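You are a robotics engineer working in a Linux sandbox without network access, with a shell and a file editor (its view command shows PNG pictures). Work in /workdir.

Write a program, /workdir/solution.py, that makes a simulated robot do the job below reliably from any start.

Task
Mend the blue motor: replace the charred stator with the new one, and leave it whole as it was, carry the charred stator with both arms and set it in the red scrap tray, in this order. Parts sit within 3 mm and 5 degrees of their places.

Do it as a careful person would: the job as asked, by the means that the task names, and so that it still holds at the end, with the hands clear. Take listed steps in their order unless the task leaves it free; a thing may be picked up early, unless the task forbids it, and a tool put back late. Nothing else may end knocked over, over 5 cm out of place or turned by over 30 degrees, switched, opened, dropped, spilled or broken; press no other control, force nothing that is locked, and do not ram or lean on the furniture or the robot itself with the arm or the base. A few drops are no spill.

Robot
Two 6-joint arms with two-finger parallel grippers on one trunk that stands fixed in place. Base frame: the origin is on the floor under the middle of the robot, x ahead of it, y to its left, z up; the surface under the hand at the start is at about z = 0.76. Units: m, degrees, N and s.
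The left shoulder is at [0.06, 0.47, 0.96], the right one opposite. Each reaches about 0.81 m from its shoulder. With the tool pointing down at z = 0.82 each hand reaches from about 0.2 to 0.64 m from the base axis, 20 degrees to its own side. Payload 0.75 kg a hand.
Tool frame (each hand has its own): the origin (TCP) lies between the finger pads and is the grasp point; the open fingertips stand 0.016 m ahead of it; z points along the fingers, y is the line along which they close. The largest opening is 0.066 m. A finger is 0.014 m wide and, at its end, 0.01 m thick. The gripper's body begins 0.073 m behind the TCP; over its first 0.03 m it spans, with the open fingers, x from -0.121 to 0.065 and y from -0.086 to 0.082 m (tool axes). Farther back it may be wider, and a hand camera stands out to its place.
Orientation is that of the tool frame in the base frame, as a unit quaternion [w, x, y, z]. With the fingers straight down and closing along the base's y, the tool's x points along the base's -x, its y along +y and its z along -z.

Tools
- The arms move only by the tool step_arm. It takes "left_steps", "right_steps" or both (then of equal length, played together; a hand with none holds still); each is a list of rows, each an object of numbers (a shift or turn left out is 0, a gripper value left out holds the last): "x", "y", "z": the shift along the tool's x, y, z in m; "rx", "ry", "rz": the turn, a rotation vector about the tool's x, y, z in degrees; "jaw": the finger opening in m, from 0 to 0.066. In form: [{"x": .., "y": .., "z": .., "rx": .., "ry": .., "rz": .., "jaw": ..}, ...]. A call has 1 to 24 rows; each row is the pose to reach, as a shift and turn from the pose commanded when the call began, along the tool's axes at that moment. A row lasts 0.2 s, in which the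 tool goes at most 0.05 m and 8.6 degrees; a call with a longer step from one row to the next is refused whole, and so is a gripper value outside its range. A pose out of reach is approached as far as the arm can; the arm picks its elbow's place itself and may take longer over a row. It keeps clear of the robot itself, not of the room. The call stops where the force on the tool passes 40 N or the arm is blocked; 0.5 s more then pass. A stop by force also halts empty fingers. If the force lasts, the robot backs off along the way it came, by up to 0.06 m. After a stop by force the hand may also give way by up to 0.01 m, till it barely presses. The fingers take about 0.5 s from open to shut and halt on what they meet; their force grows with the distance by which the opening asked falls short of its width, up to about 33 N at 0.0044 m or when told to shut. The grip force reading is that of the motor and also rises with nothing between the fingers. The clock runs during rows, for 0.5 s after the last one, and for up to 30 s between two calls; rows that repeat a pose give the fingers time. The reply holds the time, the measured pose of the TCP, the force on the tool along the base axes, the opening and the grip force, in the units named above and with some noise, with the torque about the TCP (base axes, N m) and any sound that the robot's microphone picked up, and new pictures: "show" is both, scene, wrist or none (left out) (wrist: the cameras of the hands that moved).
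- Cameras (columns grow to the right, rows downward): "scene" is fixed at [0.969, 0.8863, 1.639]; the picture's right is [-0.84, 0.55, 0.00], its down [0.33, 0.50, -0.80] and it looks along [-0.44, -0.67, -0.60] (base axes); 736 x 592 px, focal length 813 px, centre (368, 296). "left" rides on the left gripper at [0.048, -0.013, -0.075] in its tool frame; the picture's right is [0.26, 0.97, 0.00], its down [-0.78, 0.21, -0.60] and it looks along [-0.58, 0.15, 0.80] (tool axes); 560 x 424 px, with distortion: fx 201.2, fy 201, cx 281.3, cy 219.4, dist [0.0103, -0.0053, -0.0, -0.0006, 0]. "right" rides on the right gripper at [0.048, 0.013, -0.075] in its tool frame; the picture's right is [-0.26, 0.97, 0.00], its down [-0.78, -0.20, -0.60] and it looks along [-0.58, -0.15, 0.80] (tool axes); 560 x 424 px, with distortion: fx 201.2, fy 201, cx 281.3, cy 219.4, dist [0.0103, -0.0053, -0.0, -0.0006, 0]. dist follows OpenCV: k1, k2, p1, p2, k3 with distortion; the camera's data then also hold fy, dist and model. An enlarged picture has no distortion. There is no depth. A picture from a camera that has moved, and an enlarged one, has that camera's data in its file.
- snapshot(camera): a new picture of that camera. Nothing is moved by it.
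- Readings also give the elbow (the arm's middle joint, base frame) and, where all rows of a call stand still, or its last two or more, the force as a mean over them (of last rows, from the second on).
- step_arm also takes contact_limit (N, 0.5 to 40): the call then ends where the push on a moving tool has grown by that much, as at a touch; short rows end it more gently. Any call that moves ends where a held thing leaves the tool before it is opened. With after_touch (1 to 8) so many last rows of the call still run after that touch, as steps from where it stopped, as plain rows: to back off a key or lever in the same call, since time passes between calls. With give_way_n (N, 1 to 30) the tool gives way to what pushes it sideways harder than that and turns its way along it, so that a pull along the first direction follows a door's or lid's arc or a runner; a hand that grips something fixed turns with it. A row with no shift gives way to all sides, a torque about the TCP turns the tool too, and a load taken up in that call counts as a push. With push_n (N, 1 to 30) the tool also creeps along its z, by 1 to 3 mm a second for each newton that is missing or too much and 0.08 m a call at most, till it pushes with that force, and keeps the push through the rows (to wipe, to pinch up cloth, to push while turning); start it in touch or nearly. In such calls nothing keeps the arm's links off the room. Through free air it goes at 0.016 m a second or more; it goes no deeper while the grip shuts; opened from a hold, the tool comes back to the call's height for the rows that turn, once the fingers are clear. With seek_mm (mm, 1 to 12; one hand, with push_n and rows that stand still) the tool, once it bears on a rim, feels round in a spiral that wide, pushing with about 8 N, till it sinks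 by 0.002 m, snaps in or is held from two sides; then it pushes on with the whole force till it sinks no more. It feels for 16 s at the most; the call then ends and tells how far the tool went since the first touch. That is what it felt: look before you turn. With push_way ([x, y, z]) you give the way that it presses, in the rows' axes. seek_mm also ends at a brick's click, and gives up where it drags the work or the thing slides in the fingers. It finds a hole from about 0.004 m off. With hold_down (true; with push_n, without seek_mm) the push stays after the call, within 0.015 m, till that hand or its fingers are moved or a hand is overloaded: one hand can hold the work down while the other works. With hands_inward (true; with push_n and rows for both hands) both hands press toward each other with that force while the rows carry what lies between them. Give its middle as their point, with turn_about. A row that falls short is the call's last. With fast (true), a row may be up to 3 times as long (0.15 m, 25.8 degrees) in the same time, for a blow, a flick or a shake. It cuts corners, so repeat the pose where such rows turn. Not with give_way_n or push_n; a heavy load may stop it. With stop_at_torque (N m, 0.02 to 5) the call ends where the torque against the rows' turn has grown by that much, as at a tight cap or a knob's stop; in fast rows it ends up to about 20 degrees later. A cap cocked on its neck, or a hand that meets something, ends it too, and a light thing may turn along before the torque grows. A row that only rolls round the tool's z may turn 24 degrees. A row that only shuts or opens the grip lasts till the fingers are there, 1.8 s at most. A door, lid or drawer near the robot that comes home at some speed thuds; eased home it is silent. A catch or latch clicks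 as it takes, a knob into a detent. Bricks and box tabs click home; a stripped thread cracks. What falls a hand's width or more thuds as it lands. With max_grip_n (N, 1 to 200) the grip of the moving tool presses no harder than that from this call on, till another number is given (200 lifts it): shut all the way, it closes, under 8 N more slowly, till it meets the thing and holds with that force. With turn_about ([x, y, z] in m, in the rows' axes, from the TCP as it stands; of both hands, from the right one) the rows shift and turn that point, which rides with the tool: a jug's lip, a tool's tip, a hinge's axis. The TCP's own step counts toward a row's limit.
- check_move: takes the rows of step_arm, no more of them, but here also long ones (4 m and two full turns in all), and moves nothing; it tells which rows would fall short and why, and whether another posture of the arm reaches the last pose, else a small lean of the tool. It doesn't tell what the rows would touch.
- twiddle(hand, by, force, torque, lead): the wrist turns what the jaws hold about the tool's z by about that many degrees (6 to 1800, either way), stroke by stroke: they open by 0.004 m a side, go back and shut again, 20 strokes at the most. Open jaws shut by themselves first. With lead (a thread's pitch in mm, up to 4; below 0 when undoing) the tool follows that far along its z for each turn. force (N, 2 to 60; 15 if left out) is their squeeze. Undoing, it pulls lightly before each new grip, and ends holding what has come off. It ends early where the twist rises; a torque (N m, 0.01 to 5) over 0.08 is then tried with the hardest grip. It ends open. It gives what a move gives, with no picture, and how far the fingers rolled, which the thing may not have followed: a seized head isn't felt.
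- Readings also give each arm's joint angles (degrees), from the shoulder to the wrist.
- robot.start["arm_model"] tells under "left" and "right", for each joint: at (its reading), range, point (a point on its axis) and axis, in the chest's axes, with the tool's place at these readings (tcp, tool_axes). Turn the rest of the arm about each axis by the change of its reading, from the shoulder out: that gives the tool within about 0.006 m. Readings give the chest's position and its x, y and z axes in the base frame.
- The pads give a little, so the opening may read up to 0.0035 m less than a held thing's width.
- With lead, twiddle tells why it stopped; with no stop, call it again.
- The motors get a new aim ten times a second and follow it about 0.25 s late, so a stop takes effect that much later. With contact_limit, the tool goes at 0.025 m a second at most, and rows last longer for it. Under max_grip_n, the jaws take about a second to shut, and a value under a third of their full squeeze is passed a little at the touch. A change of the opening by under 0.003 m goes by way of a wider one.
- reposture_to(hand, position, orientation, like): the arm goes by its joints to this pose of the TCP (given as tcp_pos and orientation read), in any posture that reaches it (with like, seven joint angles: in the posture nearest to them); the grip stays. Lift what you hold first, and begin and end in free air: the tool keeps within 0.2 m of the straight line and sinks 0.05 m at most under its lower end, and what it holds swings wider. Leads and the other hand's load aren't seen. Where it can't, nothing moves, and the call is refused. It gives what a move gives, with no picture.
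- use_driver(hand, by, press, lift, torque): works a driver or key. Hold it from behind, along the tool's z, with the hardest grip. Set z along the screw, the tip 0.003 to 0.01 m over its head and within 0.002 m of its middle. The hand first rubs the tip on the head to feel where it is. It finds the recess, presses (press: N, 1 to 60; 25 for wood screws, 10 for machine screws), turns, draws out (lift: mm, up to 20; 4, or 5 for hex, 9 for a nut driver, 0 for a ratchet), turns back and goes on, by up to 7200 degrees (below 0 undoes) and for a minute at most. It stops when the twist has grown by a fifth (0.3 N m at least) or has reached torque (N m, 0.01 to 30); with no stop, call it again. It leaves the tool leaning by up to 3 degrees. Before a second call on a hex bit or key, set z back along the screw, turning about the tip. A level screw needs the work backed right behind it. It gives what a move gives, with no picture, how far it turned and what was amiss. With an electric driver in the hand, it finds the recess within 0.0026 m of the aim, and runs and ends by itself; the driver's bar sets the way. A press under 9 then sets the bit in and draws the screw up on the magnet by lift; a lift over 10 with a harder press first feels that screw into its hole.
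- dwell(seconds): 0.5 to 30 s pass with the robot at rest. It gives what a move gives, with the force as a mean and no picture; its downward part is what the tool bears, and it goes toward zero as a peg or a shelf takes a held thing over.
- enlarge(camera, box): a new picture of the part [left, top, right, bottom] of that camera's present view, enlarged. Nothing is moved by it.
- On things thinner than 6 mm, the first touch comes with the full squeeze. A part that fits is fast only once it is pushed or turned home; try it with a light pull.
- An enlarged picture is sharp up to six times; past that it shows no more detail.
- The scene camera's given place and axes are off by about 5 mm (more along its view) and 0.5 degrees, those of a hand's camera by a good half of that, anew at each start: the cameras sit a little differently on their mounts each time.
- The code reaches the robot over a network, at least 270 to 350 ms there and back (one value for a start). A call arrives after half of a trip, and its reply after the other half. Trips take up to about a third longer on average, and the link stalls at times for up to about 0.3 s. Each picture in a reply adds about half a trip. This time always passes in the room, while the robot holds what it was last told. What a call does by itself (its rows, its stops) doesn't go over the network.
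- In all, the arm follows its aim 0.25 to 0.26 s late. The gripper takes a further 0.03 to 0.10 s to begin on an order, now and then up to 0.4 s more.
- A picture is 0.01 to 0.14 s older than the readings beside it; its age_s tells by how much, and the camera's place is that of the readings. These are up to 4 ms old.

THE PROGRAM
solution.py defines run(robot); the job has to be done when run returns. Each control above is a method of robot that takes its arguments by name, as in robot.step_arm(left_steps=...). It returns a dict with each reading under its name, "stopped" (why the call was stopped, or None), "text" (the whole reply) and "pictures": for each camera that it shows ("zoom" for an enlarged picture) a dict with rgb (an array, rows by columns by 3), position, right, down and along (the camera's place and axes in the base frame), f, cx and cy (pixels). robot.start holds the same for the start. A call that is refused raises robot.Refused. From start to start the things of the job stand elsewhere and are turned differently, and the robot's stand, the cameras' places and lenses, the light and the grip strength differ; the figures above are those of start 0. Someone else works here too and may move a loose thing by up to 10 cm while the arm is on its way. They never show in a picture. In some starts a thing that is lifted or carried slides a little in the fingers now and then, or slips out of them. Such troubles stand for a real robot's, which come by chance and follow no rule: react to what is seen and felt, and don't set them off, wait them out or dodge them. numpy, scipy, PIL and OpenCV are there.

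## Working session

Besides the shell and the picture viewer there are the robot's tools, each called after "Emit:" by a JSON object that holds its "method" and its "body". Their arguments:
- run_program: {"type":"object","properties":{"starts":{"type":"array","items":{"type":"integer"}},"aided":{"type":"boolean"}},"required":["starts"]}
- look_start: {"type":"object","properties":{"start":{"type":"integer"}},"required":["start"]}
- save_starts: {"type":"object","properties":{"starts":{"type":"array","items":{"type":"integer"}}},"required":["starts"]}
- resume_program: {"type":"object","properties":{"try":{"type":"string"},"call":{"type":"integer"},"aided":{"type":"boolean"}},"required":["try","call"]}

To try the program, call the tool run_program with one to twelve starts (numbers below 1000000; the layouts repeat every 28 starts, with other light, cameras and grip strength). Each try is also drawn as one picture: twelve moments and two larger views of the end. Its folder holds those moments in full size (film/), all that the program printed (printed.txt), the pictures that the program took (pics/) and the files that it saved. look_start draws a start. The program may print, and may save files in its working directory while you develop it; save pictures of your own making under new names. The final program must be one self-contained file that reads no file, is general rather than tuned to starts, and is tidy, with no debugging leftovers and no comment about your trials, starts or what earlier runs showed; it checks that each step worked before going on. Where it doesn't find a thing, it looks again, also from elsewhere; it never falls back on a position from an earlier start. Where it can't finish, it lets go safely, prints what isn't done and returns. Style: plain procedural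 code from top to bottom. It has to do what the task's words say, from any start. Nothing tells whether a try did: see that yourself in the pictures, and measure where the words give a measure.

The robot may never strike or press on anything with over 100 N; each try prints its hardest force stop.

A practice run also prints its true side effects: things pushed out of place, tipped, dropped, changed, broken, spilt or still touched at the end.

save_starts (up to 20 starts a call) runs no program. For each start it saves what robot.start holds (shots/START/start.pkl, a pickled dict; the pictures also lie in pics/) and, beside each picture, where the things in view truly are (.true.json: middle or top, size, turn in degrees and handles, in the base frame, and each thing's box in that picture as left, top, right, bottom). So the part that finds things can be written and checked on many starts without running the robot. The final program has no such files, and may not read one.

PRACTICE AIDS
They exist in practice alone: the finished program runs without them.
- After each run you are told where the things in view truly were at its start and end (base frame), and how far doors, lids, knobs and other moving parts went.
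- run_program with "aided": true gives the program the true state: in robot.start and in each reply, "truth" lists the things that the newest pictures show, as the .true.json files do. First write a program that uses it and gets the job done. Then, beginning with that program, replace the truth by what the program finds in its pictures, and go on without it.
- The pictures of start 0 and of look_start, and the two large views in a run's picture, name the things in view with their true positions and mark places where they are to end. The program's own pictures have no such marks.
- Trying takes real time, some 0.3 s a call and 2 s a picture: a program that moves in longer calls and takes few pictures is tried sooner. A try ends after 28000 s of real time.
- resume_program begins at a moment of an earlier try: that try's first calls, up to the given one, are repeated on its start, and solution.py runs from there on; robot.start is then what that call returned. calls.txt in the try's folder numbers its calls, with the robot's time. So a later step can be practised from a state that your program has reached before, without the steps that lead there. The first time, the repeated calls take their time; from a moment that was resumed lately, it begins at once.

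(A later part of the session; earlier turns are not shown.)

```bash
cd /workdir; cat dev/p4*.py dev/p5*.py
```

```text
# ---------------------------------------------------------------- looking

SHAPES = {"motor": MOTOR, "cover": COVER, "housing": HOUSING, "new stator": STATOR, "charred stator": STATOR,
          "rest": REST, "tray": TRAY}


def upright(point, yaw=0.0):
    return point, about_z(yaw)


def at_height(point, height):
    return flat(point) + UP * height


def gap(a, b):
    return np.linalg.norm(flat(a - b))


def yaw_of(pose):
    return heading(pose[1][:, 0])


def lean_of(pose):
    return angle_between(pose[1][:, 2], UP)


def has_corners(name):
    return "blocks" in SHAPES[name]


def others(name, point):
    """The things that may hide a part, as they stand to it when it is at a point."""
    return [(SHAPES[other], (pose[0] - point, pose[1])) for other, pose in places.items() if other != name]


def scene_view(robot, point=None, half=0.14):
    """The scene camera's picture, or an enlarged one around a point, placed as the hands found it."""
    if point is None:
        picture = note(robot.snapshot(camera="scene"))["pictures"]["scene"]
        world["camera"] = {key: picture[key] for key in ("position", "right", "down", "along", "f", "cx", "cy")}
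        world["corner"] = np.array(picture["rgb"].shape[1::-1])
    else:
        camera, point = world["camera"], point - world["offset"]
        size = camera["f"] * half / ((point - camera["position"]) @ camera["along"]) * np.array([1, 0.8])
        corner = np.clip(project(camera, point) - size, 0, world["corner"] - 2 * size)
        box = [int(x) for x in np.r_[corner, corner + 2 * size]]
        picture = note(robot.enlarge(camera="scene", box=box))["pictures"]["zoom"]
    return prepare(dict(picture, position=picture["position"] + world["offset"]))


def locate(view, name, guess, lean, aim=0):
    """A part's pose in a picture, at the height of the guess, and its merit."""
    shape, hiding = SHAPES[name], others(name, guess[0])
    pose, merit = fit(view, shape, guess, doubt(view, guess, 0.012, 0.008, lean, aim, 14 * has_corners(name)), hiding)
    turn, clear = 0, 0
    if name == "new stator":
        turn, clear = turn_by_leads(view, pose, hiding)
    elif name in ("motor", "cover", "housing"):
        turn, clear = turn_by_holes(view, shape, pose, hiding)
    ray = pose[0] + pose[1][:, 2] * 0.04 - view["position"]
    point = pose[0] + ray * (guess[0][2] - pose[0][2]) / ray[2]
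    return (point, pose[1] @ about_z(turn * (clear > 1.3))), merit


def look_at(robot, name, guess):
    """A part's pose near a guess, upright unless the scene camera plainly shows it leaning, and its merit."""
    view = scene_view(robot, guess[0] + UP * 0.04, 0.2 if name == "tray" else 0.15)
    pose, merit = locate(view, name, guess, 0.2)
    if SHAPES[name] is STATOR and merit < 0.95:
        leaning, better = locate(view, name, guess, 5 if merit > 0.55 else 10)
        if lean_of(leaning) > 3 and better > merit + 0.03:
            return leaning, better
    return pose, merit


def sightings(robot, name, height):
    """Poses and merits of a part: where it was last, wherever the scene camera shows it, then by the hands' cameras."""
    yaw = yaw_of(places[name]) if name in places else -90
    if name in places:
        yield look_at(robot, name, upright(at_height(places[name][0], height), yaw))
    for turn in (0, 30):
        for guess in likely_places(scene_view(robot), SHAPES[name], height):
            yield look_at(robot, name, upright(guess, yaw + turn))
    for hand in BOTH:
        view = hand_view(robot, hand)
        for guess in likely_places(view, SHAPES[name], height):
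            pose, merit = locate(view, name, upright(guess, yaw), 0.2, 3)
            yield upright(pose[0], yaw_of(pose)), merit


def find(robot, name, height):
    """The pose of a part that stands at a height."""
    twins = [pose[0] for other, pose in places.items() if other != name and SHAPES[other] is SHAPES[name]]
    for pose, merit in sightings(robot, name, height):
        if merit > 0.62 and all(gap(pose[0], twin) > 0.06 for twin in twins):
            places[name] = pose
            log_found(name, pose)  #D
            return pose
    require(False, f"the {name} isn't seen")


def hand_view(robot, hand):
    """A new picture from a hand's camera, placed by the fingers' mount and the hand's true orientation."""
    view = prepare(note(robot.snapshot(camera=hand))["pictures"][hand])
    point, turn = tool(hand)
    error = turn @ slant[hand] @ turn.T
    view["position"] = point + error @ (view["position"] - point - turn @ mount[hand])
    for axis in ("right", "down", "along"):
        view[axis] = error @ view[axis]
    hide_fingers(view, true_tool(hand), opening(hand))
    return view


def calibrate_mount(hand, picture):
    point, turn = tool(hand)
    pose = fit(prepare(picture), finger_edges(opening(hand)), (point, turn), np.diag([0.003] * 3 + [1e-4] * 3) ** 2)[0]
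    mount[hand] = (pose[0] - point) @ turn


def sight(robot, hand, name, guess, rough=False):
    """Where a standing part is for this hand; the way its axis shows corrects the hand's slant."""
    view, point = hand_view(robot, hand), tool(hand)[0]
    cover = doubt(view, guess, 0.02 if rough else 0.005, 0.008 if rough else 0.004, 0.3, 3 if rough else 1.5,
                  4 * has_corners(name))
    pose, merit = fit(view, SHAPES[name], guess, cover, others(name, places[name][0]))
    require(merit > 0.58, f"the {hand} hand doesn't see the {name}")
    level = swing(pose[1][:, 2], guess[1][:, 2])
    slant[hand] = tool(hand)[1].T @ level @ true_tool(hand)[1]
    return point + level @ (pose[0] - point), level @ pose[1]
# ---------------------------------------------------------------- gripping and dragging

HIGH_GRIP, LOW_GRIP = 0.134, 0.087      # where the hands hold a stator's shaft, over its foot


def on_axis(pose, height):
    return pose[0] + height * pose[1][:, 2]


def grip_pitch(hand, point, level):
    return level_pitch(hand, at_height(point, 0.89)) if level else bent_pitch(hand, at_height(point, 0.89))


def shaft_pose(hand, stator, height, level, back=0.0):
    """A hand's pose for gripping a shaft from the side, or that far back from it."""
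    point = on_axis(stator, height) + back * (0.4 * UP - outward(hand, stator[0]))
    turn = facing(hand, point, grip_pitch(hand, point, level))[1]
    return point - 0.002 * turn[:, 0], turn


def wider():
    """How much farther off a step's first look is taken in this round, so that a new try has a new view."""
    return 0.02 * (world["round"] % 3)


def near_shaft(robot, name, grips, backs):
    """Brings the hands close to a stator; tells where each sees it. grips: by hand, (height, level)."""
    seen = {hand: places[name] for hand in grips}
    for hand in grips:
        travel(robot, hand, shaft_pose(hand, seen[hand], *grips[hand], 0.13 + wider()))
    for back in [0.12 + wider()] + backs:
        settle(robot, {hand: shaft_pose(hand, seen[hand], *grips[hand], back) for hand in grips}, 0.02, 0.02, 0.04)
        seen = {hand: sight(robot, hand, name, seen[hand], back > 0.1) for hand in grips}
    return seen


def grip_shaft(robot, name, grips):
    seen = near_shaft(robot, name, grips, [0.05, 0.02])
    settle(robot, {hand: shaft_pose(hand, seen[hand], *grips[hand]) for hand in grips}, 0.0025)
    for hand in grips: rep(hand, "at shaft", shaft_pose(hand, seen[hand], *grips[hand])[0])  #D
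    jaws(robot, grips, 0)
    require(all(0.012 < opening(hand) < 0.017 for hand in grips), "the fingers missed the shaft")


def leave_shaft(robot, hands):
    relax(robot, hands)
    jaws(robot, hands, 0.04)
    world["load"] = None
    move(robot, {hand: (tool(hand)[0] + UP * 0.035 - 0.07 * outward(hand, tool(hand)[0]), true_tool(hand)[1])
                 for hand in hands}, 0.012)


def touch_down(robot, hand, point, press=0.008):
    """Lowers a hand over a point until it bears on what is under it."""
    for _ in range(10):
        before = tool(hand)[0]
        shift(robot, [hand], 0.8 * flat(point - before) - UP * 0.006)
        rep(hand, "down")  #D
        if tool(hand)[0][2] > before[2] - 0.002 and sag([hand]) < -press:
            return
    require(False, "the fingers find nothing to bear on")


def hover_over(robot, name, heights, pitch, yaw=None):
    """Brings the right hand down over a round part, by these heights over its foot; tells where it sees the part."""
    hand, seen = "right", places[name]
    for height in heights:
        point = seen[0] + UP * (height + wider() * (height == heights[0]))
        pose = facing(hand, point, max(pitch, easy_pitch(hand, point, 0)))
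        if height == heights[0]:
            travel(robot, hand, pose)
        elif yaw is not None:
            pose = point, pointing(yaw, pitch)
        settle(robot, {hand: pose}, 0.02, 0.02, OPEN)
        seen = sight(robot, hand, name, seen, height == heights[0])
    return seen


def grip_hub(robot, name, pitch, yaw=None):
    """Grips the cover's hub from above with the right hand."""
    hand, foot = "right", hover_over(robot, name, (0.2, 0.14, 0.075), pitch, yaw)[0]
    turn = facing(hand, foot, pitch)[1] if yaw is None else pointing(yaw, pitch)
    point = foot + UP * 0.036 - 0.011 * turn[:, 2] - 0.0034 * turn[:, 0]
    settle(robot, {hand: (point + UP * 0.006, turn)}, jaw=0.056)
    touch_down(robot, hand, point, 0.005)
    jaws(robot, [hand], 0)
    rep(hand, "hub", now["right_gripper_force"])  #D
    require(0.04 < opening(hand) < 0.047, "the fingers missed the cover's hub")


def slide(robot, hand, by, twist=0.0, tolerance=0.0035):
    """Drags what a hand holds over the bench, and then takes the sideways strain out of the arm."""
    goal, turn = tool(hand)[0] + by, about_z(twist) @ true_tool(hand)[1]
    for gain in (1.0, 0.7, 0.7, 0.8, 1.0, 1.0, 1.0):
        miss = flat(goal - tool(hand)[0])
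        if np.linalg.norm(miss) < tolerance or miss @ by < 0:
            break
        stopped = move(robot, {hand: (tool(hand)[0] + gain * miss, turn)}, 0.004)
        rep(hand, "slide", goal)  #D
        if stopped:
            break
    shift(robot, [hand], flat(tool(hand)[0] - aim[hand][0]), 0.01)


def drag_tray(robot, by, twist=0.0):
    """Pinches the tray's left wall, where the pull passes through its middle, and drags it."""
    hand, tray, ahead = "left", places["tray"], np.clip(0.1 * by[0] / (by[1] + 1e-9), -0.03, 0.06)

    def pinch_pose(height, back=0.0):
        turn = about_z(wrap(yaw_of(tray), 90))
        return tray[0] + turn @ [ahead - back, 0.0985 - back / 4, height], turn @ pointing(0, 24)

    travel(robot, hand, pinch_pose(0.2, 0.13))
    for height, back in ((0.2, 0.13), (0.11, 0.05)):
        settle(robot, {hand: pinch_pose(height, back)}, 0.02, 0.02, 0.034)
        tray = sight(robot, hand, "tray", tray, height == 0.2)
    settle(robot, {hand: pinch_pose(0.065)}, 0.003, 0.02)
    settle(robot, {hand: pinch_pose(0.031)}, 0.003, 0.008)
    jaws(robot, [hand], 0)
    rep(hand, "tray")  #D
    require(0.0012 < opening(hand) < 0.007, "the fingers missed the tray's wall")
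    lever = flat(tool(hand)[0] - tray[0])
    slide(robot, hand, by + about_z(twist) @ lever - lever, twist, 0.006)
    jaws(robot, [hand], 0.02)
    places["tray"] = upright(places["tray"][0] + by, yaw_of(places["tray"]) + twist)


def drag_empty_rest(robot, by):
    """Sets the shut fingertips in the rest's hole and drags it."""
    rest = places["rest"]
    hand = "left" if rest[0][1] + by[1] / 2 > 0 else "right"
    pitch = max(easy_pitch(hand, point + UP * 0.04) for point in (rest[0], rest[0] + by))
    for height, back in ((0.16, 0.09), (0.09, 0.03)):
        pose = facing(hand, rest[0] + UP * height - back * outward(hand, rest[0]), pitch)
        if height == 0.16:
            travel(robot, hand, pose)
        settle(robot, {hand: pose}, 0.02, 0.02, OPEN)
        rest = sight(robot, hand, "rest", rest, height == 0.16)
    turn = facing(hand, rest[0], pitch)[1]
    point = rest[0] + UP * 0.03 - 0.012 * turn[:, 2] - 0.0034 * turn[:, 0]
    settle(robot, {hand: (point + UP * 0.012, turn)}, 0.003, jaw=0.0)
    touch_down(robot, hand, point, 0.002)
    shift(robot, [hand], UP * (0.006 - sag([hand])))
    slide(robot, hand, by, 0, 0.008)
    places["rest"] = upright(places["rest"][0] + by, yaw_of(places["rest"]))


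# ---------------------------------------------------------------- carrying
# A load is a dict: its name, its hands, the upper one of them, their offset from its foot and their wrist angles.

def carried(load):
    """Where the foot of a load is."""
    return middle(load["hands"]) - load["offset"]


def glide(robot, load, by, speed=0.003):
    """Shifts a load. A cover keeps its turn; round a shaft the hands follow their arms."""
    goals = {}
    for hand in load["hands"]:
        point = tool(hand)[0] + by
        if "turn" not in load and np.linalg.norm(by[:2]) > 0.02:
            load[hand][0] = -grip_pitch(hand, point, hand != load["upper"])
        goals[hand] = (point, load["turn"]) if "turn" in load else wrist_pose(hand, point, load[hand])
    stopped = move(robot, goals, speed)
    log_glide(load)  #D
    places[load["name"]] = upright(carried(load), yaw_of(places[load["name"]]))
    require(all(opening(hand) > load["width"] for hand in goals), f"the {load['name']} slipped out of the fingers")
    return stopped


def take_stator(robot, name, upper):
    """Grips a stator's shaft with both hands, one over the other, and stands it upright if it leans."""
    stator, lower_hand = places[name], "left" if upper == "right" else "right"
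    grips = {upper: (HIGH_GRIP, False), lower_hand: (LOW_GRIP, True)}
    grip_shaft(robot, name, grips)
    if lean_of(stator) > 2:
        move(robot, {hand: (tool(hand)[0] - flat(stator[1][:, 2]) * (grips[hand][0] - 0.028), true_tool(hand)[1])
                     for hand in BOTH}, 0.003)
    foot = at_height(on_axis(stator, 0.028), stator[0][2])
    world["load"] = dict({hand: wrist_angles(hand, true_tool(hand)) for hand in BOTH},
                         name=name, hands=BOTH, upper=upper, offset=middle(BOTH) - foot, width=0.011)
    return world["load"]


def take_cover(robot, name, pitch, yaw=None):
    grip_hub(robot, name, pitch, yaw)
    world["load"] = dict(name=name, hands=["right"], upper="right", offset=tool("right")[0] - places[name][0],
                         turn=true_tool("right")[1], width=0.038)
    return world["load"]


def leave_cover(robot):
    relax(robot, ["right"])
    jaws(robot, ["right"], 0.06)
    world["load"] = None


def hoist(robot, load, height):
    """Lifts by short steps. Far out the shoulders can't lift a stator, so the elbows do, on a slant away from them."""
    start = carried(load)
    far = sum(gap(start, SHOULDER[hand]) for hand in load["hands"]) > 1.29
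    for _ in range(16):
        foot = carried(load)
        if foot[2] > height - 0.003:
            return
        rise = min(height - foot[2] + 0.002, 0.048 - sag(load["hands"]), 0.022 if "turn" not in load else 0.05)
        drift = flat(start - foot) + outward(load["upper"], start) * 0.5 * far * (foot[2] + 0.012 - start[2])
        glide(robot, load, UP * rise + 0.7 * drift, 0.004)
    require(False, f"the {load['name']} doesn't come up")


def carry(robot, load, target, tolerance=0.003, stride=0.06, speed=0.003):
    """Takes a load level to a place."""
    for _ in range(12):
        miss = target - carried(load)
        distance = np.linalg.norm(miss[:2])
        if distance < tolerance:
            return
        rise = np.clip(miss[2], -0.004, min(0.01, 0.045 - sag(load["hands"])))
        glide(robot, load, flat(miss) * min(1, stride / distance) + UP * rise, speed)
    require(distance < 0.01, f"the {load['name']} doesn't get to its place")


def lower(robot, load, target, stride=0.025, press=0.006, stop=False):
    """Lowers a load over a place until it stands on something, or stops there; tells how far over it the foot is."""
    for _ in range(30):
        before = carried(load)
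        if stop and before[2] < target[2] + 0.002:
            break
        step = np.clip(before[2] - target[2] - 0.003, 0.006, stride)
        if glide(robot, load, 0.7 * flat(target - before) - UP * step):
            break
        if carried(load)[2] > before[2] - 0.002 and sag(load["hands"]) < -press:
            break
    return carried(load)[2] - target[2]
```

```bash
cd /workdir; cat dev/p6*.py; cat dev/dbg.py; cat dev/final.sh dev/mk.sh dev/st.sh dev/lg.sh
```

```text
# ---------------------------------------------------------------- the job
# Each step looks first and returns True if its work is done; else it works, and is called again to check.

IN_MOTOR, ON_REST, IN_TRAY = 0.765, 0.781, 0.764    # the heights of a stator's foot
ON_MOTOR, ON_SHAFT = 0.796, 0.872                   # of the cover's: at home, and caught on the shaft's tip


def spot(name, height=BENCH):
    """A working place. Both arms can lift a stator only close to the bench's edge, midway between them."""
    ahead, left = dict(motor=([0.05, 0.045, 0.035], [-0.15, -0.135, -0.125]),
                       rest=([0.165, 0.155, 0.145], [-0.005, 0.01, 0.02]),
                       cover=([0.11, 0.11, 0.11], [-0.38, -0.37, -0.36]),
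                       aside=([0.04, 0.035, 0.025], [0.085, 0.095, 0.105]),
                       waiting=([0.035, 0.03, 0.025], [-0.02, -0.02, -0.025]),
                       tray=([0.07, 0.06, 0.045], [0.185, 0.175, 0.16]))[name]
    edge, edges = world["edge"], [0.388, 0.438, 0.488]
    return np.array([edge + np.interp(edge, edges, ahead), np.interp(edge, edges, left), height])


def footing(point):
    """The height at which a stator's foot stands at a place."""
    for name, reach, height in (("housing", 0.05, IN_MOTOR), ("rest", 0.03, ON_REST), ("tray", 0.08, IN_TRAY)):
        if name in places and gap(point, places[name][0]) < reach:
            return height
    return BENCH


def find_stator(robot, name):
    if name == "new stator" and "rest" not in places:
        return find(robot, name, ON_REST)
    stator = find(robot, name, footing(places[name][0]))
    return stator if abs(stator[0][2] - footing(stator[0])) < 0.002 else find(robot, name, footing(stator[0]))


def slack():
    """A dragged thing moves by jerks, so each round of a step accepts it a little farther from its place."""
    return 0.002 * world["round"]


def get_bearings(robot):
    """Ties the scene camera to the hands by the new stator, which all three see, and finds the bench's edge."""
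    scene_view(robot)
    before = find_stator(robot, "new stator")
    seen = near_shaft(robot, "new stator", {hand: (HIGH_GRIP, False) for hand in BOTH}, [0.05])
    stator = find_stator(robot, "new stator")
    require(gap(stator[0], before[0]) < 0.004, "the new stator has moved")
    view = scene_view(robot, stator[0] + UP * 0.04)
    shown = fit(view, STATOR, stator, doubt(view, stator, 0.02, 0.015, 0.2, 0))[0][0]
    foot = at_height((seen["left"][0] + seen["right"][0]) / 2, ON_REST)
    require(np.linalg.norm(foot - shown) < 0.06, "the cameras disagree about the new stator")
    world["offset"] = world["offset"] + foot - shown
    places["new stator"] = foot, stator[1]
    stand_by(robot)
    world["edge"] = bench_edge(scene_view(robot))
    print("offset", world["offset"], "edge", world["edge"], [seen[h][0] for h in BOTH])  #D
    return True


def clear_tray(robot):
    """Drags the tray left of the place where the charred stator is set aside."""
    tray = find(robot, "tray", BENCH)
    least = spot("aside")[1] + 0.18 + 0.1 * abs(np.sin(np.radians(wrap(yaw_of(tray), 90))))
    if tray[0][1] > least - 0.006 - slack():
        return True
    homes.setdefault("tray", tray)
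    drag_tray(robot, np.array([0, least + 0.006 - tray[0][1], 0]))


def push_rest_back(robot):
    """Drags the new stator, on its rest, behind the places where the motor and the charred stator will stand."""
    stator = find_stator(robot, "new stator")
    if gap(stator[0], spot("rest")) < 0.009 + slack():
        return True
    grip_shaft(robot, "new stator", {"left": (LOW_GRIP, False)})
    homes.setdefault("rest", stator)
    slide(robot, "left", flat(spot("rest") - stator[0]))
    leave_shaft(robot, ["left"])
    places["new stator"] = spot("rest", ON_REST), stator[1]


def cover_is_loose():
    """The cover pops as it comes off, and snaps as it goes home."""
    return world["heard"].rfind("pop") > world["heard"].rfind("snap")


def pull_cover(robot, load):
    """Pulls straight up until the cover pops off, and then draws it off the shaft."""
    seat = carried(load)
    while not cover_is_loose():
        seat = carried(load)
        require(seat[2] < ON_MOTOR + 0.004, "the fingers slide up the cover's hub")
        require(sag(["right"]) < 0.06 and not shift(robot, ["right"], UP * 0.005), "the cover doesn't come off")
        log_glide(load)  #D
    turn = places.pop("motor")[1]
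    for name, height in (("housing", BENCH), ("charred stator", IN_MOTOR), ("cover", ON_MOTOR)):
        places[name] = at_height(seat, height), turn
    load["name"] = "cover"
    for height in (0.03, 0.06, 0.1, 0.135):
        glide(robot, load, 0.6 * flat(seat - carried(load)) + UP * (ON_MOTOR + height - carried(load)[2]), 0.005)


def park_cover(robot, load):
    hoist(robot, load, ON_MOTOR + 0.13)
    carry(robot, load, spot("cover", ON_MOTOR + 0.135), 0.01, 0.3, 0.01)
    glide(robot, load, spot("cover", BENCH + 0.04) - carried(load), 0.01)
    lower(robot, load, spot("cover"))
    leave_cover(robot)


def join_up(stator):
    """From here on the cover, the housing and the stator between them are one thing."""
    places["motor"] = places.pop("cover")
    del places["housing"], places[stator]


def open_motor(robot):
    """Drags the motor between the arms, pulls its cover off and lays that aside."""
    if "cover" in places and gap(places["cover"][0], places["housing"][0]) < 0.02:
        join_up("charred stator")
    if "cover" in places:
        find(robot, "housing", BENCH)
        cover = find(robot, "cover", BENCH)
        if gap(cover[0], spot("cover")) < 0.07:
            return True
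        return park_cover(robot, take_cover(robot, "cover", easy_pitch("right", cover[0] + UP * 0.19)))
    motor = find(robot, "motor", ON_MOTOR)
    target = spot("motor", ON_MOTOR) + 0.5 * flat(places["new stator"][0] - spot("rest")) + [0.002, 0.005, 0]
    pitch = max(easy_pitch("right", motor[0] + UP * 0.05), easy_pitch("right", target + UP * 0.19))
    load = take_cover(robot, "motor", max(pitch, 10 if world["round"] % 2 else 22))
    homes.setdefault("motor", motor)
    relax(robot, ["right"])
    slide(robot, "right", target - motor[0])
    mark("pop")  #D
    pull_cover(robot, load)
    park_cover(robot, load)


def shift_charred(robot, target, upper, clearance):
    """Carries the charred stator with both hands from where it was just found to a place."""
    load = take_stator(robot, "charred stator", upper)
    mark("gripped")  #D
    hoist(robot, load, clearance)
    carry(robot, load, at_height(target, clearance))
    lower(robot, load, target)
    leave_shaft(robot, BOTH)


def take_out_charred(robot):
    stator = find_stator(robot, "charred stator")
    if gap(stator[0], spot("aside")) < 0.02:
        return True
    shift_charred(robot, spot("aside"), "right", 0.82)


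def feel_for_seat(robot, load):
    """Moves a stator that stands lightly on the rim of its seat round in a small circle, until it drops in."""
    rim, offset = carried(load)[2], np.zeros(3)
    for angle in range(0, 405, 45):
        shift(robot, BOTH, 0.008 * about_z(angle)[:, 0] - offset)
        log_glide(load)  #D
        offset = 0.008 * about_z(angle)[:, 0]
        if carried(load)[2] < rim - 0.0035:
            break
    shift(robot, BOTH, -0.6 * offset)
    return carried(load)[2] < rim - 0.003


def put_in_new(robot):
    """Sets the new stator on its seat at the bottom of the housing."""
    seat = at_height(find(robot, "housing", BENCH)[0], IN_MOTOR)
    stator = find_stator(robot, "new stator")
    if gap(stator[0], seat) < 0.0025 and lean_of(stator) < 2:
        return True
    load = take_stator(robot, "new stator", "left")
    places.setdefault("rest", (at_height(stator[0], BENCH), stator[1]))
    mark("gripped")  #D
    clearance = 0.82 if gap(stator[0], seat) > 0.01 else 0.78
    hoist(robot, load, clearance)
    carry(robot, load, at_height(seat, clearance))
    mark("over")  #D
    for _ in range(2):
        if lower(robot, load, seat, 0.012, -0.011) < 0.0035 or not feel_for_seat(robot, load):
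            break
    lower(robot, load, carried(load) - UP * 0.002, press=0.002)
    leave_shaft(robot, BOTH)


def twist_to_holes(robot, hand, stator):
    """How far the new stator has to turn for its leads to lie to the housing's holes as the old one's did."""
    view, hiding = hand_view(robot, hand), [(HOUSING, (UP * (BENCH - IN_MOTOR), np.eye(3)))]
    stator = upright(stator[0], yaw_of(places["housing"]))
    stator = fit(view, STATOR, stator, doubt(view, stator, 0.003, 0.003, 0.3, 1), hiding)[0]
    housing = on_axis(stator, BENCH - IN_MOTOR), stator[1]
    housing = fit(view, HOUSING, housing, doubt(view, housing, 0.002, 0.002, 0.3, 0))[0]
    (holes, holes_clear), (leads, leads_clear) = turn_by_holes(view, HOUSING, housing), turn_by_leads(view, stator)
    print("twist", holes, holes_clear, leads, leads_clear, housing[0] - stator[0]); tr(NEW, BOT)  #D
    require(holes_clear > 1.5 and leads_clear > 0.7, "the stator's leads or the housing's holes don't show")
    return np.clip(wrap(holes - leads), -60, 60)


def turn_new(robot):
    """Turns the new stator on its seat, by its shaft."""
    find(robot, "housing", BENCH)
    hand, stator = "right", find_stator(robot, "new stator")
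    pitch, yaw = easy_pitch(hand, stator[0] + UP * 0.14, 0), heading(outward(hand, stator[0]))
    stator = hover_over(robot, "new stator", [0.22], pitch)
    for _ in range(4):
        settle(robot, {hand: (stator[0] + UP * (0.19 + wider() / 2), pointing(yaw, pitch + 6))}, 0.02, 0.012, OPEN)
        stator = sight(robot, hand, "new stator", stator)
        twist = twist_to_holes(robot, hand, stator)
        if abs(twist) < 2:
            return True
        turn = pointing(yaw - twist / 2, pitch)
        settle(robot, {hand: (on_axis(stator, 0.16), turn)}, 0.004, jaw=0.04)
        settle(robot, {hand: (on_axis(stator, 0.132) - 0.002 * turn[:, 0], turn)})
        jaws(robot, [hand], 0)
        require(0.012 < opening(hand) < 0.017, "the fingers missed the shaft")
        point, turn = true_tool(hand)
        for _ in range(2):
            move(robot, {hand: (point, about_z(twist) @ turn)})
        jaws(robot, [hand], 0.04)


def line_up_cover(robot, load, target, turn):
    """Levels the held cover, turns it like the housing and brings its hub over the shaft, by the scene camera."""
    for _ in range(4):
        foot = carried(load)
        cover, merit = locate(scene_view(robot, foot + UP * 0.02), "cover", (foot, turn), 3)
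        require(merit > 0.58, "the cover isn't seen in the hand")
        load["offset"] = middle(load["hands"]) - at_height(on_axis(cover, 0.038), foot[2])
        log_found("cover", cover); print("   hub", carried(load))  #D
        if gap(carried(load), target) < 0.002 and lean_of(cover) < 1.5 and abs(yaw_of(cover) - heading(turn[:, 0])) < 2:
            return
        load["turn"] = upright(foot, heading(turn[:, 0]))[1] @ cover[1].T @ true_tool("right")[1]
        glide(robot, load, flat(target - carried(load)))


def close_motor(robot):
    """Sets the cover back over the shaft, hole over hole, and presses it until it snaps home."""
    if "motor" in places:
        find(robot, "motor", ON_MOTOR)
        return True
    hand, housing, cover = "right", find(robot, "housing", BENCH), find(robot, "cover", BENCH)
    target, twist = at_height(find_stator(robot, "new stator")[0], ON_MOTOR), wrap(yaw_of(housing) - yaw_of(cover))
    pitch = max(easy_pitch(hand, cover[0] + UP * 0.05), easy_pitch(hand, target + UP * 0.19))
    load = take_cover(robot, "cover", pitch, heading(outward(hand, target)) - twist)
    mark("cover gripped")  #D
    hoist(robot, load, ON_MOTOR + 0.13)
    load["turn"], places["cover"] = about_z(twist) @ load["turn"], (carried(load), housing[1])
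    carry(robot, load, target + UP * 0.13, 0.006, 0.3, 0.01)
    glide(robot, load, flat(target - carried(load)) + UP * (target[2] + 0.125 - carried(load)[2]))
    mark("cover over")  #D
    for _ in range(4):
        line_up_cover(robot, load, target, housing[1])
        if lower(robot, load, target + UP * 0.086, 0.02, 0.002, True) < 0.003:
            lower(robot, load, target + UP * 0.068, 0.006, 0.002, True)
        if carried(load)[2] < ON_MOTOR + 0.072:
            lower(robot, load, target, 0.016, 0.016)
        print("left over", carried(load)[2] - ON_MOTOR)  #D
        if not cover_is_loose():
            leave_cover(robot)
            return join_up("new stator")
        if 0.068 < carried(load)[2] - ON_MOTOR < 0.084:
            load["offset"][2] += carried(load)[2] - ON_SHAFT
        hoist(robot, load, carried(load)[2] + 0.012)
    park_cover(robot, load)


def motor_home(robot):
    """Drags the motor back to where it stood, short of the place where the charred stator is to wait."""
    motor, (home, turn) = find(robot, "motor", ON_MOTOR), homes["motor"]
    away = flat(home - spot("waiting"))
    home = home + unit(away) * np.clip(0.19 - np.linalg.norm(away), 0, 0.025)
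    twist = wrap(heading(turn[:, 0]) - yaw_of(motor))
    if gap(motor[0], home) < 0.01 + slack() and abs(twist) < 10:
        return True
    take_cover(robot, "motor", max(easy_pitch("right", point + UP * 0.05) for point in (home, motor[0])))
    relax(robot, ["right"])
    slide(robot, "right", flat(home - motor[0]), twist)
    leave_cover(robot)
    places["motor"] = home, turn


def make_way(robot):
    """Carries the charred stator out of the way of the tray."""
    if gap(find_stator(robot, "charred stator")[0], spot("waiting")) < 0.015:
        return True
    shift_charred(robot, spot("waiting"), "left", 0.785)


def fetch_tray(robot):
    """Drags the tray to where both arms reach into it."""
    tray = find(robot, "tray", BENCH)
    if gap(tray[0], spot("tray")) < 0.012 + slack():
        return True
    homes.setdefault("tray", tray)
    drag_tray(robot, spot("tray") - tray[0], -wrap(yaw_of(tray), 90) * 0.7)


def scrap_charred(robot):
    """Carries the charred stator with both arms and sets it in the tray."""
    tray, stator = find(robot, "tray", BENCH), find_stator(robot, "charred stator")
    if gap(stator[0], tray[0]) < 0.045 and lean_of(stator) < 3:
        return True
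    shift_charred(robot, at_height(tray[0], IN_TRAY) + tray[1] @ [0.02, -0.012, 0], "right", 0.815)


def tray_home(robot):
    tray, home = find(robot, "tray", BENCH), homes["tray"]
    twist = wrap(yaw_of(home) - yaw_of(tray), 90)
    if gap(tray[0], home[0]) < 0.02 + slack() and abs(twist) < 15:
        return True
    by = flat(home[0] - tray[0])
    drag_tray(robot, by, twist)
    places["charred stator"] = places["charred stator"][0] + by, places["charred stator"][1]


def rest_home(robot):
    rest, home = find(robot, "rest", BENCH), homes["rest"]
    if gap(rest[0], home[0]) < 0.022 + slack():
        return True
    drag_empty_rest(robot, flat(home[0] - rest[0]))


JOB = [(get_bearings, "finding the new stator"), (clear_tray, "making room beside the tray"),
       (push_rest_back, "making room beside the new stator"), (open_motor, "opening the motor"),
       (take_out_charred, "taking the charred stator out"), (put_in_new, "seating the new stator"),
       (turn_new, "turning the new stator to its place"), (close_motor, "closing the motor"),
       (motor_home, "putting the motor back"), (make_way, "making way for the tray"),
       (fetch_tray, "fetching the tray"), (scrap_charred, "setting the charred stator in the tray"),
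       (tray_home, "putting the tray back"), (rest_home, "putting the stator rest back")]


def let_go(robot):
    """Sets down what the hands still hold, opens them and draws them back."""
    load, world["load"] = world["load"], None
    if load and any(opening(hand) > load["width"] for hand in load["hands"]):
        lower(robot, dict(load, width=-1), at_height(carried(load), BENCH), 0.012)
    low = [hand for hand in BOTH if tool(hand)[0][2] < CRUISE - 0.04]
    if low:
        relax(robot, low)
        for hand in low:
            jaws(robot, [hand], min(opening(hand) + 0.02, OPEN))
        move(robot, {hand: (tool(hand)[0] + UP * 0.03 - 0.06 * tool(hand)[1][:, 2], true_tool(hand)[1])
                     for hand in low}, 0.012)


def see_through(robot, step):
    """Repeats a step until it finds its work done; after a mishap it lets go and looks anew."""
    mishap = False
    for number in range(8):
        world["round"] = number
        try:
            if mishap:
                mishap = False
                let_go(robot)
            mark(step.__name__)  #D
            stand_by(robot)
            if step(robot):
                return True
        except (RuntimeError, robot.Refused) as trouble:
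            print(f"Trouble: {trouble}")
            mishap = True
    return False


def run(robot):
    robot = begin(robot)  #D
    world.update(offset=np.zeros(3), load=None, heard="")
    note(robot.start)
    for hand in BOTH:
        slant[hand], aim[hand] = np.eye(3), tool(hand)
        calibrate_mount(hand, robot.start["pictures"][hand])
    for number, (step, _) in enumerate(JOB):
        if not see_through(robot, step):
            print("Not done: " + ", ".join(words for _, words in JOB[number:]) + ".")
            try:
                let_go(robot)
                stand_by(robot)
            except (RuntimeError, robot.Refused) as trouble:
                print(f"The hands aren't clear: {trouble}")
            return
    mark("end")  #D
    print("The motor is mended and the charred stator is in the scrap tray.")
# ---- development only
np.set_printoptions(precision=4,suppress=True,linewidth=200)
TRUTH={};COUNT=[0]
TOP,BOT,CH,NEW,REST_,TRAY_='blue fan top cover','blue fan bottom cover','charred stator','new stator','stator rest','red scrap tray'
NAMES={'motor':TOP,'cover':TOP,'housing':BOT,'charred stator':CH,'new stator':NEW,'rest':REST_,'tray':TRAY_}
import builtins,pickle,base64
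def print(*a):
    with open('log.txt','a') as f: builtins.print(*a,file=f)
def log_reply(r):
    for t in r.get('truth') or []: TRUTH[t['name']]=t
    if r.get('stopped'): print('   STOP',r['time'],r['stopped'][:200])
    for l in r.get('text','').split('\n'):
        if l and not re.match(r'(time|left_|right_|chest|left joints|right joints|picture|truth|stops so|stopped in)',l): r.get('time') and print('   TEXT',r['time'],l[:200])
def tfoot(n):
    t=TRUTH[n];return np.array([t['centre'][0],t['centre'][1],t['centre'][2]-t['size'][2]/2])
def tline(*names):
    return ' | '.join(f"{n.replace('blue fan ','').replace('stator rest','rest')[:4]} {tfoot(n)} y{TRUTH[n].get('yaw'):.0f} t{TRUTH[n].get('tilt')}" for n in names if n in TRUTH)
def tr(*names): print('     T',tline(*names))
def force(h): return np.array(now[h+'_wrist_force'])
def rep(h,tag='',*more):
    p,R=true_tool(h)
    print(f"{tag} {h[0]} t={now['time']} p={p} a={wrist_angles(h,(p,R)).round().astype(int)} F={force(h).round().astype(int)} o={opening(h)} lag={((aim[h][0]-p)*1000).round().astype(int)} w={now[h+'_joint angles'][5]:.0f}",*more)
def log_glide(load):
    print(f"  g {CALLS[0]} {carried(load)}",*[f"{h[0]} F{force(h).round().astype(int)} lag{((aim[h][0]-tool(h)[0])*1000).round().astype(int)} o{opening(h)*1000:.1f}" for h in load['hands']],'T',tline(NAMES[load['name']],BOT))
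def log_found(name,pose):
    print('   FOUND',name,pose[0],f'y{yaw_of(pose):.1f} t{lean_of(pose):.1f}','T',tline(NAMES[name]))
def shape_name(shape): return next((k for k,v in dict(motor=MOTOR,cover=COVER,housing=HOUSING,stator=STATOR,rest=REST,tray=TRAY).items() if v is shape),'fingers')
def show(view,items,tag='',*info):
    if tag=='fingers': return
    tag=('hand ' if 'dist' in view else 'scene ')+tag
    COUNT[0]+=1;scale=1.15 if view['rgb'].shape[1]<600 else 0.88
    im=cv2.resize(view['rgb'][...,::-1],None,fx=scale,fy=scale,interpolation=cv2.INTER_CUBIC)
    for k,(shape,pose) in enumerate(items):
        pts=outline(view,shape,pose)[0]
        for u in (project(view,placed(pose,pts))+0.5)*scale-0.5: cv2.circle(im,tuple(int(round(x*8)) for x in u),8,[(0,255,0),(0,255,255),(255,0,255),(255,255,0)][k%4],-1,cv2.LINE_AA,3)
    txt=f"{COUNT[0]} c{CALLS[0]} {tag} "+' '.join(f'{x:.2f}' for x in info)
    cv2.putText(im,txt,(3,im.shape[0]-8),0,0.55,(0,0,0),3);cv2.putText(im,txt,(3,im.shape[0]-8),0,0.55,(0,255,255),1)
    cv2.imwrite(f'v{COUNT[0]:03d}.jpg',im,[1,88])
    print('   V',txt,*[f'{p[0]} lean {np.degrees(p[1][:2,2]).round(1)}' for s,p in items])
RESUME=None;CALLS=[0]
class Proxy:
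    def __init__(s,robot,n=0): s.robot=robot;s.n=n;s.start=robot.start;s.Refused=robot.Refused
    def __getattr__(s,name):
        def f(**kw):
            blob=pickle.dumps(dict(places=places,homes=homes,aim=aim,mount=mount,slant=slant,world={k:v for k,v in world.items() if k!='view'},TRUTH=TRUTH,COUNT=COUNT[0]))
            with open('states.pkl','ab') as o: pickle.dump((s.n,blob),o)
            s.n+=1;CALLS[0]=s.n
            return getattr(s.robot,name)(**kw)
        return f
def mark(tag): print(f'== {tag} call {CALLS[0]} t={now["time"]}',tline(TOP,BOT,CH,NEW,REST_,TRAY_))
def resume(robot):
    n,blob=RESUME;st=pickle.loads(base64.b64decode(blob))
    aim.update(st['aim']);mount.update(st['mount']);slant.update(st['slant']);TRUTH.update(st['TRUTH']);COUNT[0]=st['COUNT'];world.update(dict(heard='',round=0),**st['world']);places.update(st.get('places',{}));homes.update(st.get('homes',{}));CALLS[0]=n;note(robot.start)
    return Proxy(robot,n)
def begin(robot): return Proxy(robot)
def job_from(robot,name):
    robot=resume(robot);names=[s.__name__ for s,_ in JOB]
    for step,_ in JOB[names.index(name):]:
        if not see_through(robot,step): print('FAILED');return
    mark('end')
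#!/bin/bash
# clean build: no debug lines
cd /workdir/dev; python3 - <<'P'
import glob,re
parts=[''.join(l for l in open(f) if not l.rstrip().endswith('#D')).strip('\n') for f in sorted(glob.glob('p[0-9]_*.py'))]
open('../solution.py','w').write('\n\n\n'.join(parts)+'\n')
P
python3 -m py_compile ../solution.py; python3 -m pyflakes ../solution.py 2>/dev/null; wc -l ../solution.py
#!/bin/bash
cd /workdir/dev; cat p[0-9]_*.py dbg.py "$@" > ../solution.py; python3 -m py_compile ../solution.py
#!/bin/bash
# st.sh RUN...: steps and troubles in one paragraph
for r in "$@"; do echo "## $r"; grep -E "^==|STOP|TEXT|FAIL|Error|Trouble|Not done|left over|aren" /workdir/runs/$r/log.txt | grep -vE "^== (gripped|over|pop|cover)" | sed -E 's/^== ([a-z_]+) call ([0-9]+).*/\1@\2/; s/ +/ /g; s/TEXT [0-9.]+ //; s/(left over -?[0-9]\.[0-9]{3})[0-9e-]*/\1/' | cut -c1-150 | tr '\n' ';' ; echo; done
#!/bin/bash
# lg.sh RUN FROM [TO] [WIDTH]: a trimmed piece of a log
sed -n "/$2/,${3:-\$}p" /workdir/runs/$1/log.txt | sed -E 's/^(== [a-z_ ]+call [0-9]+ t=[0-9.]+).*/\1/; s/ +/ /g; s/\[ /[/g; s/ \]/]/g; s/([\[ -])0\./\1./g' | cut -c1-${4:-200}
```

```bash
cd /workdir; ls runs | tail -14; for r in runs/039_*; do echo $r; done >/dev/null; dev/lg.sh $(basename runs/039_*44) "== put_in_new" "/== let/" 230 | head -50
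```

```text
037_start27
038_start27
039_start27
039_start30
039_start31
039_start40
039_start43
039_start44
039_start46
039_start48
039_start49
039_start5
039_start52
039_start53
== put_in_new call 171 t=293.2
 V 35 c172 scene housing .90 .72 [.5262 -.1264 .7603] lean [. -.1]
 FOUND housing [.5259 -.1266 .76] y-111.0 t0.1 T bott [.524 -.122 .76] y-111 t0
 V 36 c173 scene stator .89 .93 [.6354 .0184 .7814] lean [. -.1]
 FOUND new stator [.6349 .0182 .781] y-72.8 t0.1 T new [.635 .024 .7805] y-73 t0
 V 37 c177 hand stator .81 .95 [.634 .021 .7779] lean [-.3 .3]
 V 38 c178 hand stator .73 .77 [.6483 .001 .779] lean [.1 .5]
 V 39 c180 hand stator .82 .96 [.6338 .0222 .7764] lean [-.1 -.1]
 V 40 c181 hand stator .73 .63 [.6459 .0061 .7802] lean [-.4 -.4]
 V 41 c183 hand stator .75 .68 [.6344 .022 .7762] lean [-.2 -.]
 V 42 c184 hand stator .65 .60 [.6468 .0084 .779] lean [-.2 -.1]
at shaft l t=313.3 p=[.6348 .0214 .9122] a=[-59 1 0] F=[-10 7 1] o=0.0401 lag=[5 -1 14] w=16 [.6347 .0214 .9118]
at shaft r t=313.3 p=[.6482 .0091 .868] a=[-76 0 0] F=[-10 -8 3] o=0.0404 lag=[1 5 14] w=-11 [.6468 .0086 .8679]
== gripped call 187 t=314.6
 g 188 [.6353 .0182 .7813] l F[-15 11 -7] lag[7 -2 35] o14.3 r F[4 3 -4] lag[5 1 35] o14.6 T new [.635 .024 .7805] y-73 t1 | bott [.524 -.122 .76] y-111 t0
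 g 189 [.6381 .0156 .7872] l F[-14 10 -9] lag[8 -2 42] o14.3 r F[14 10 -8] lag[5 1 42] o14.6 T new [.639 .021 .7865] y-74 t1 | bott [.524 -.122 .76] y-111 t0
 g 190 [.6413 .0128 .7964] l F[-16 12 -8] lag[8 -1 38] o14.3 r F[13 11 -6] lag[4 2 39] o14.6 T new [.642 .018 .7955] y-74 t1 | bott [.524 -.122 .76] y-111 t0
 g 191 [.6444 .0105 .8035] l F[-17 13 -9] lag[8 -1 41] o14.3 r F[4 2 -5] lag[5 2 41] o14.6 T new [.645 .016 .8035] y-74 t1 | bott [.524 -.122 .76] y-111 t0
 g 192 [.6471 .0084 .8103] l F[-18 13 -10] lag[7 -1 41] o14.3 r F[3 1 -6] lag[5 2 41] o14.6 T new [.648 .014 .8095] y-74 t1 | bott [.524 -.122 .76] y-111 t0
 g 193 [.6511 .0063 .8172] l F[-18 14 -10] lag[6 -1 41] o14.3 r F[6 4 -6] lag[4 2 41] o14.6 T new [.652 .011 .8165] y-74 t0 | bott [.524 -.122 .76] y-111 t0
 g 194 [.6118 -.0388 .7961] l F[17 -17 -10] lag[4 -1 62] o14.3 r F[24 17 -18] lag[3 4 68] o14.6 T new [.611 -.033 .7925] y-76 t2 | bott [.524 -.122 .76] y-111 t0
 g 195 [.5683 -.0854 .7996] l F[7 -9 -4] lag[7 3 38] o14.2 r F[11 6 -14] lag[3 8 45] o14.6 T new [.569 -.078 .7965] y-80 t1 | bott [.491 -.153 .76] y-112 t0
 g 196 [.5277 -.1231 .8181] l F[-11 14 -5] lag[4 -1 23] o14.2 r F[6 4 -11] lag[1 5 30] o14.3 T new [.528 -.116 .8145] y-85 t1 | bott [.431 -.164 .699] y-124 t44
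 TEXT 340.3 heard: thud
 g 197 [.5258 -.1263 .8171] l F[-13 16 -4] lag[3 -1 26] o14.2 r F[8 4 -13] lag[2 5 33] o14.3 T new [.525 -.119 .8135] y-85 t1 | bott [.258 -.137 .036] y-56 t160
== over call 197 t=340.3
 g 198 [.5261 -.1295 .8158] l F[4 -4 3] lag[4 1 16] o14.2 r F[3 0 -6] lag[2 8 22] o14.3 T new [.526 -.123 .8125] y-85 t1 | bott [.258 -.137 .036] y-56 t160
 g 199 [.5242 -.1284 .8043] l F[-5 5 -1] lag[5 2 15] o14.2 r F[-2 -3 -4] lag[3 9 21] o14.3 T new [.524 -.121 .8005] y-85 t1 | bott [.258 -.137 .036] y-56 t160
 g 200 [.5241 -.1267 .7916] l F[-1 0 2] lag[7 2 16] o14.2 r F[-4 -3 -3] lag[5 8 22] o14.3 T new [.523 -.119 .7875] y-85 t1 | bott [.258 -.137 .036] y-56 t160
 g 201 [.5246 -.1275 .7808] l F[1 -1 0] lag[8 3 14] o14.2 r F[-5 -4 -3] lag[5 9 21] o14.3 T new [.524 -.12 .7765] y-85 t1 | bott [.258 -.137 .036] y-56 t160
 g 202 [.5259 -.1268 .7685] l F[-1 0 1] lag[8 3 15] o14.2 r F[-5 -5 -3] lag[4 9 21] o14.3 T new [.526 -.119 .7645] y-85 t1 | bott [.258 -.137 .036] y-56 t160
 g 203 [.526 -.1267 .7637] l F[-3 2 3] lag[8 3 14] o14.2 r F[-4 -4 -1] lag[4 9 20] o14.3 T new [.526 -.119 .7595] y-85 t1 | bott [.258 -.137 .036] y-56 t160
 g 204 [.5275 -.1264 .7637] l F[-10 13 3] lag[6 2 8] o14.2 r F[-6 -5 3] lag[3 9 14] o14.3 T new [.527 -.119 .7595] y-85 t1 | bott [.258 -.137 .036] y-56 t160
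 g 205 [.5298 -.1259 .7637] l F[-6 7 7] lag[4 2 2] o14.2 r F[-6 -6 6] lag[0 8 8] o14.3 T new [.529 -.118 .7605] y-85 t1 | bott [.258 -.137 .036] y-56 t160
 g 206 [.5315 -.1253 .7637] l F[-3 4 8] lag[0 1 -4] o14.3 r F[-7 -7 8] lag[-3 8 2] o14.3 T new [.53 -.118 .7605] y-85 t2 | bott [.258 -.137 .036] y-56 t160
 g 207 [.5317 -.1252 .7637] l F[-7 10 10] lag[-3 0 -10] o14.3 r F[-6 -6 10] lag[-6 7 -4] o14.3 T new [.53 -.118 .7605] y-86 t2 | bott [.258 -.137 .036] y-56 t160
== put_in_new call 210 t=362.9
 V 43 c215 scene housing .22 .03 [.5369 -.1085 .743] lean [-. -.]
 V 44 c217 scene housing .15 .28 [.6422 .3067 .7609] lean [. .]
 V 45 c218 scene housing .11 .16 [.6282 .2582 .7483] lean [. .]
 V 46 c219 scene housing .21 .21 [.5275 .0954 .755] lean [-. .]
 V 47 c221 scene housing .16 .31 [.6438 .302 .7653] lean [. -.]
 V 48 c222 scene housing .12 .17 [.6305 .2592 .7512] lean [. -.]
 V 49 c223 scene housing .20 .21 [.5244 .0948 .7529] lean [-. .]
 V 50 c224 hand housing .44 .40 [.5844 .3018 .7558] lean [.8 .5]
 V 51 c224 hand housing .42 .39 [.6159 .2964 .7074] lean [7.4 1.1]
 V 52 c224 hand housing .41 .35 [.5681 .3206 .7965] lean [-7.7 .6]
Trouble: the housing isn't seen
== put_in_new call 225 t=372.6
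 V 53 c226 scene housing .19 .07 [.5389 -.1203 .747] lean [-. -.]
```

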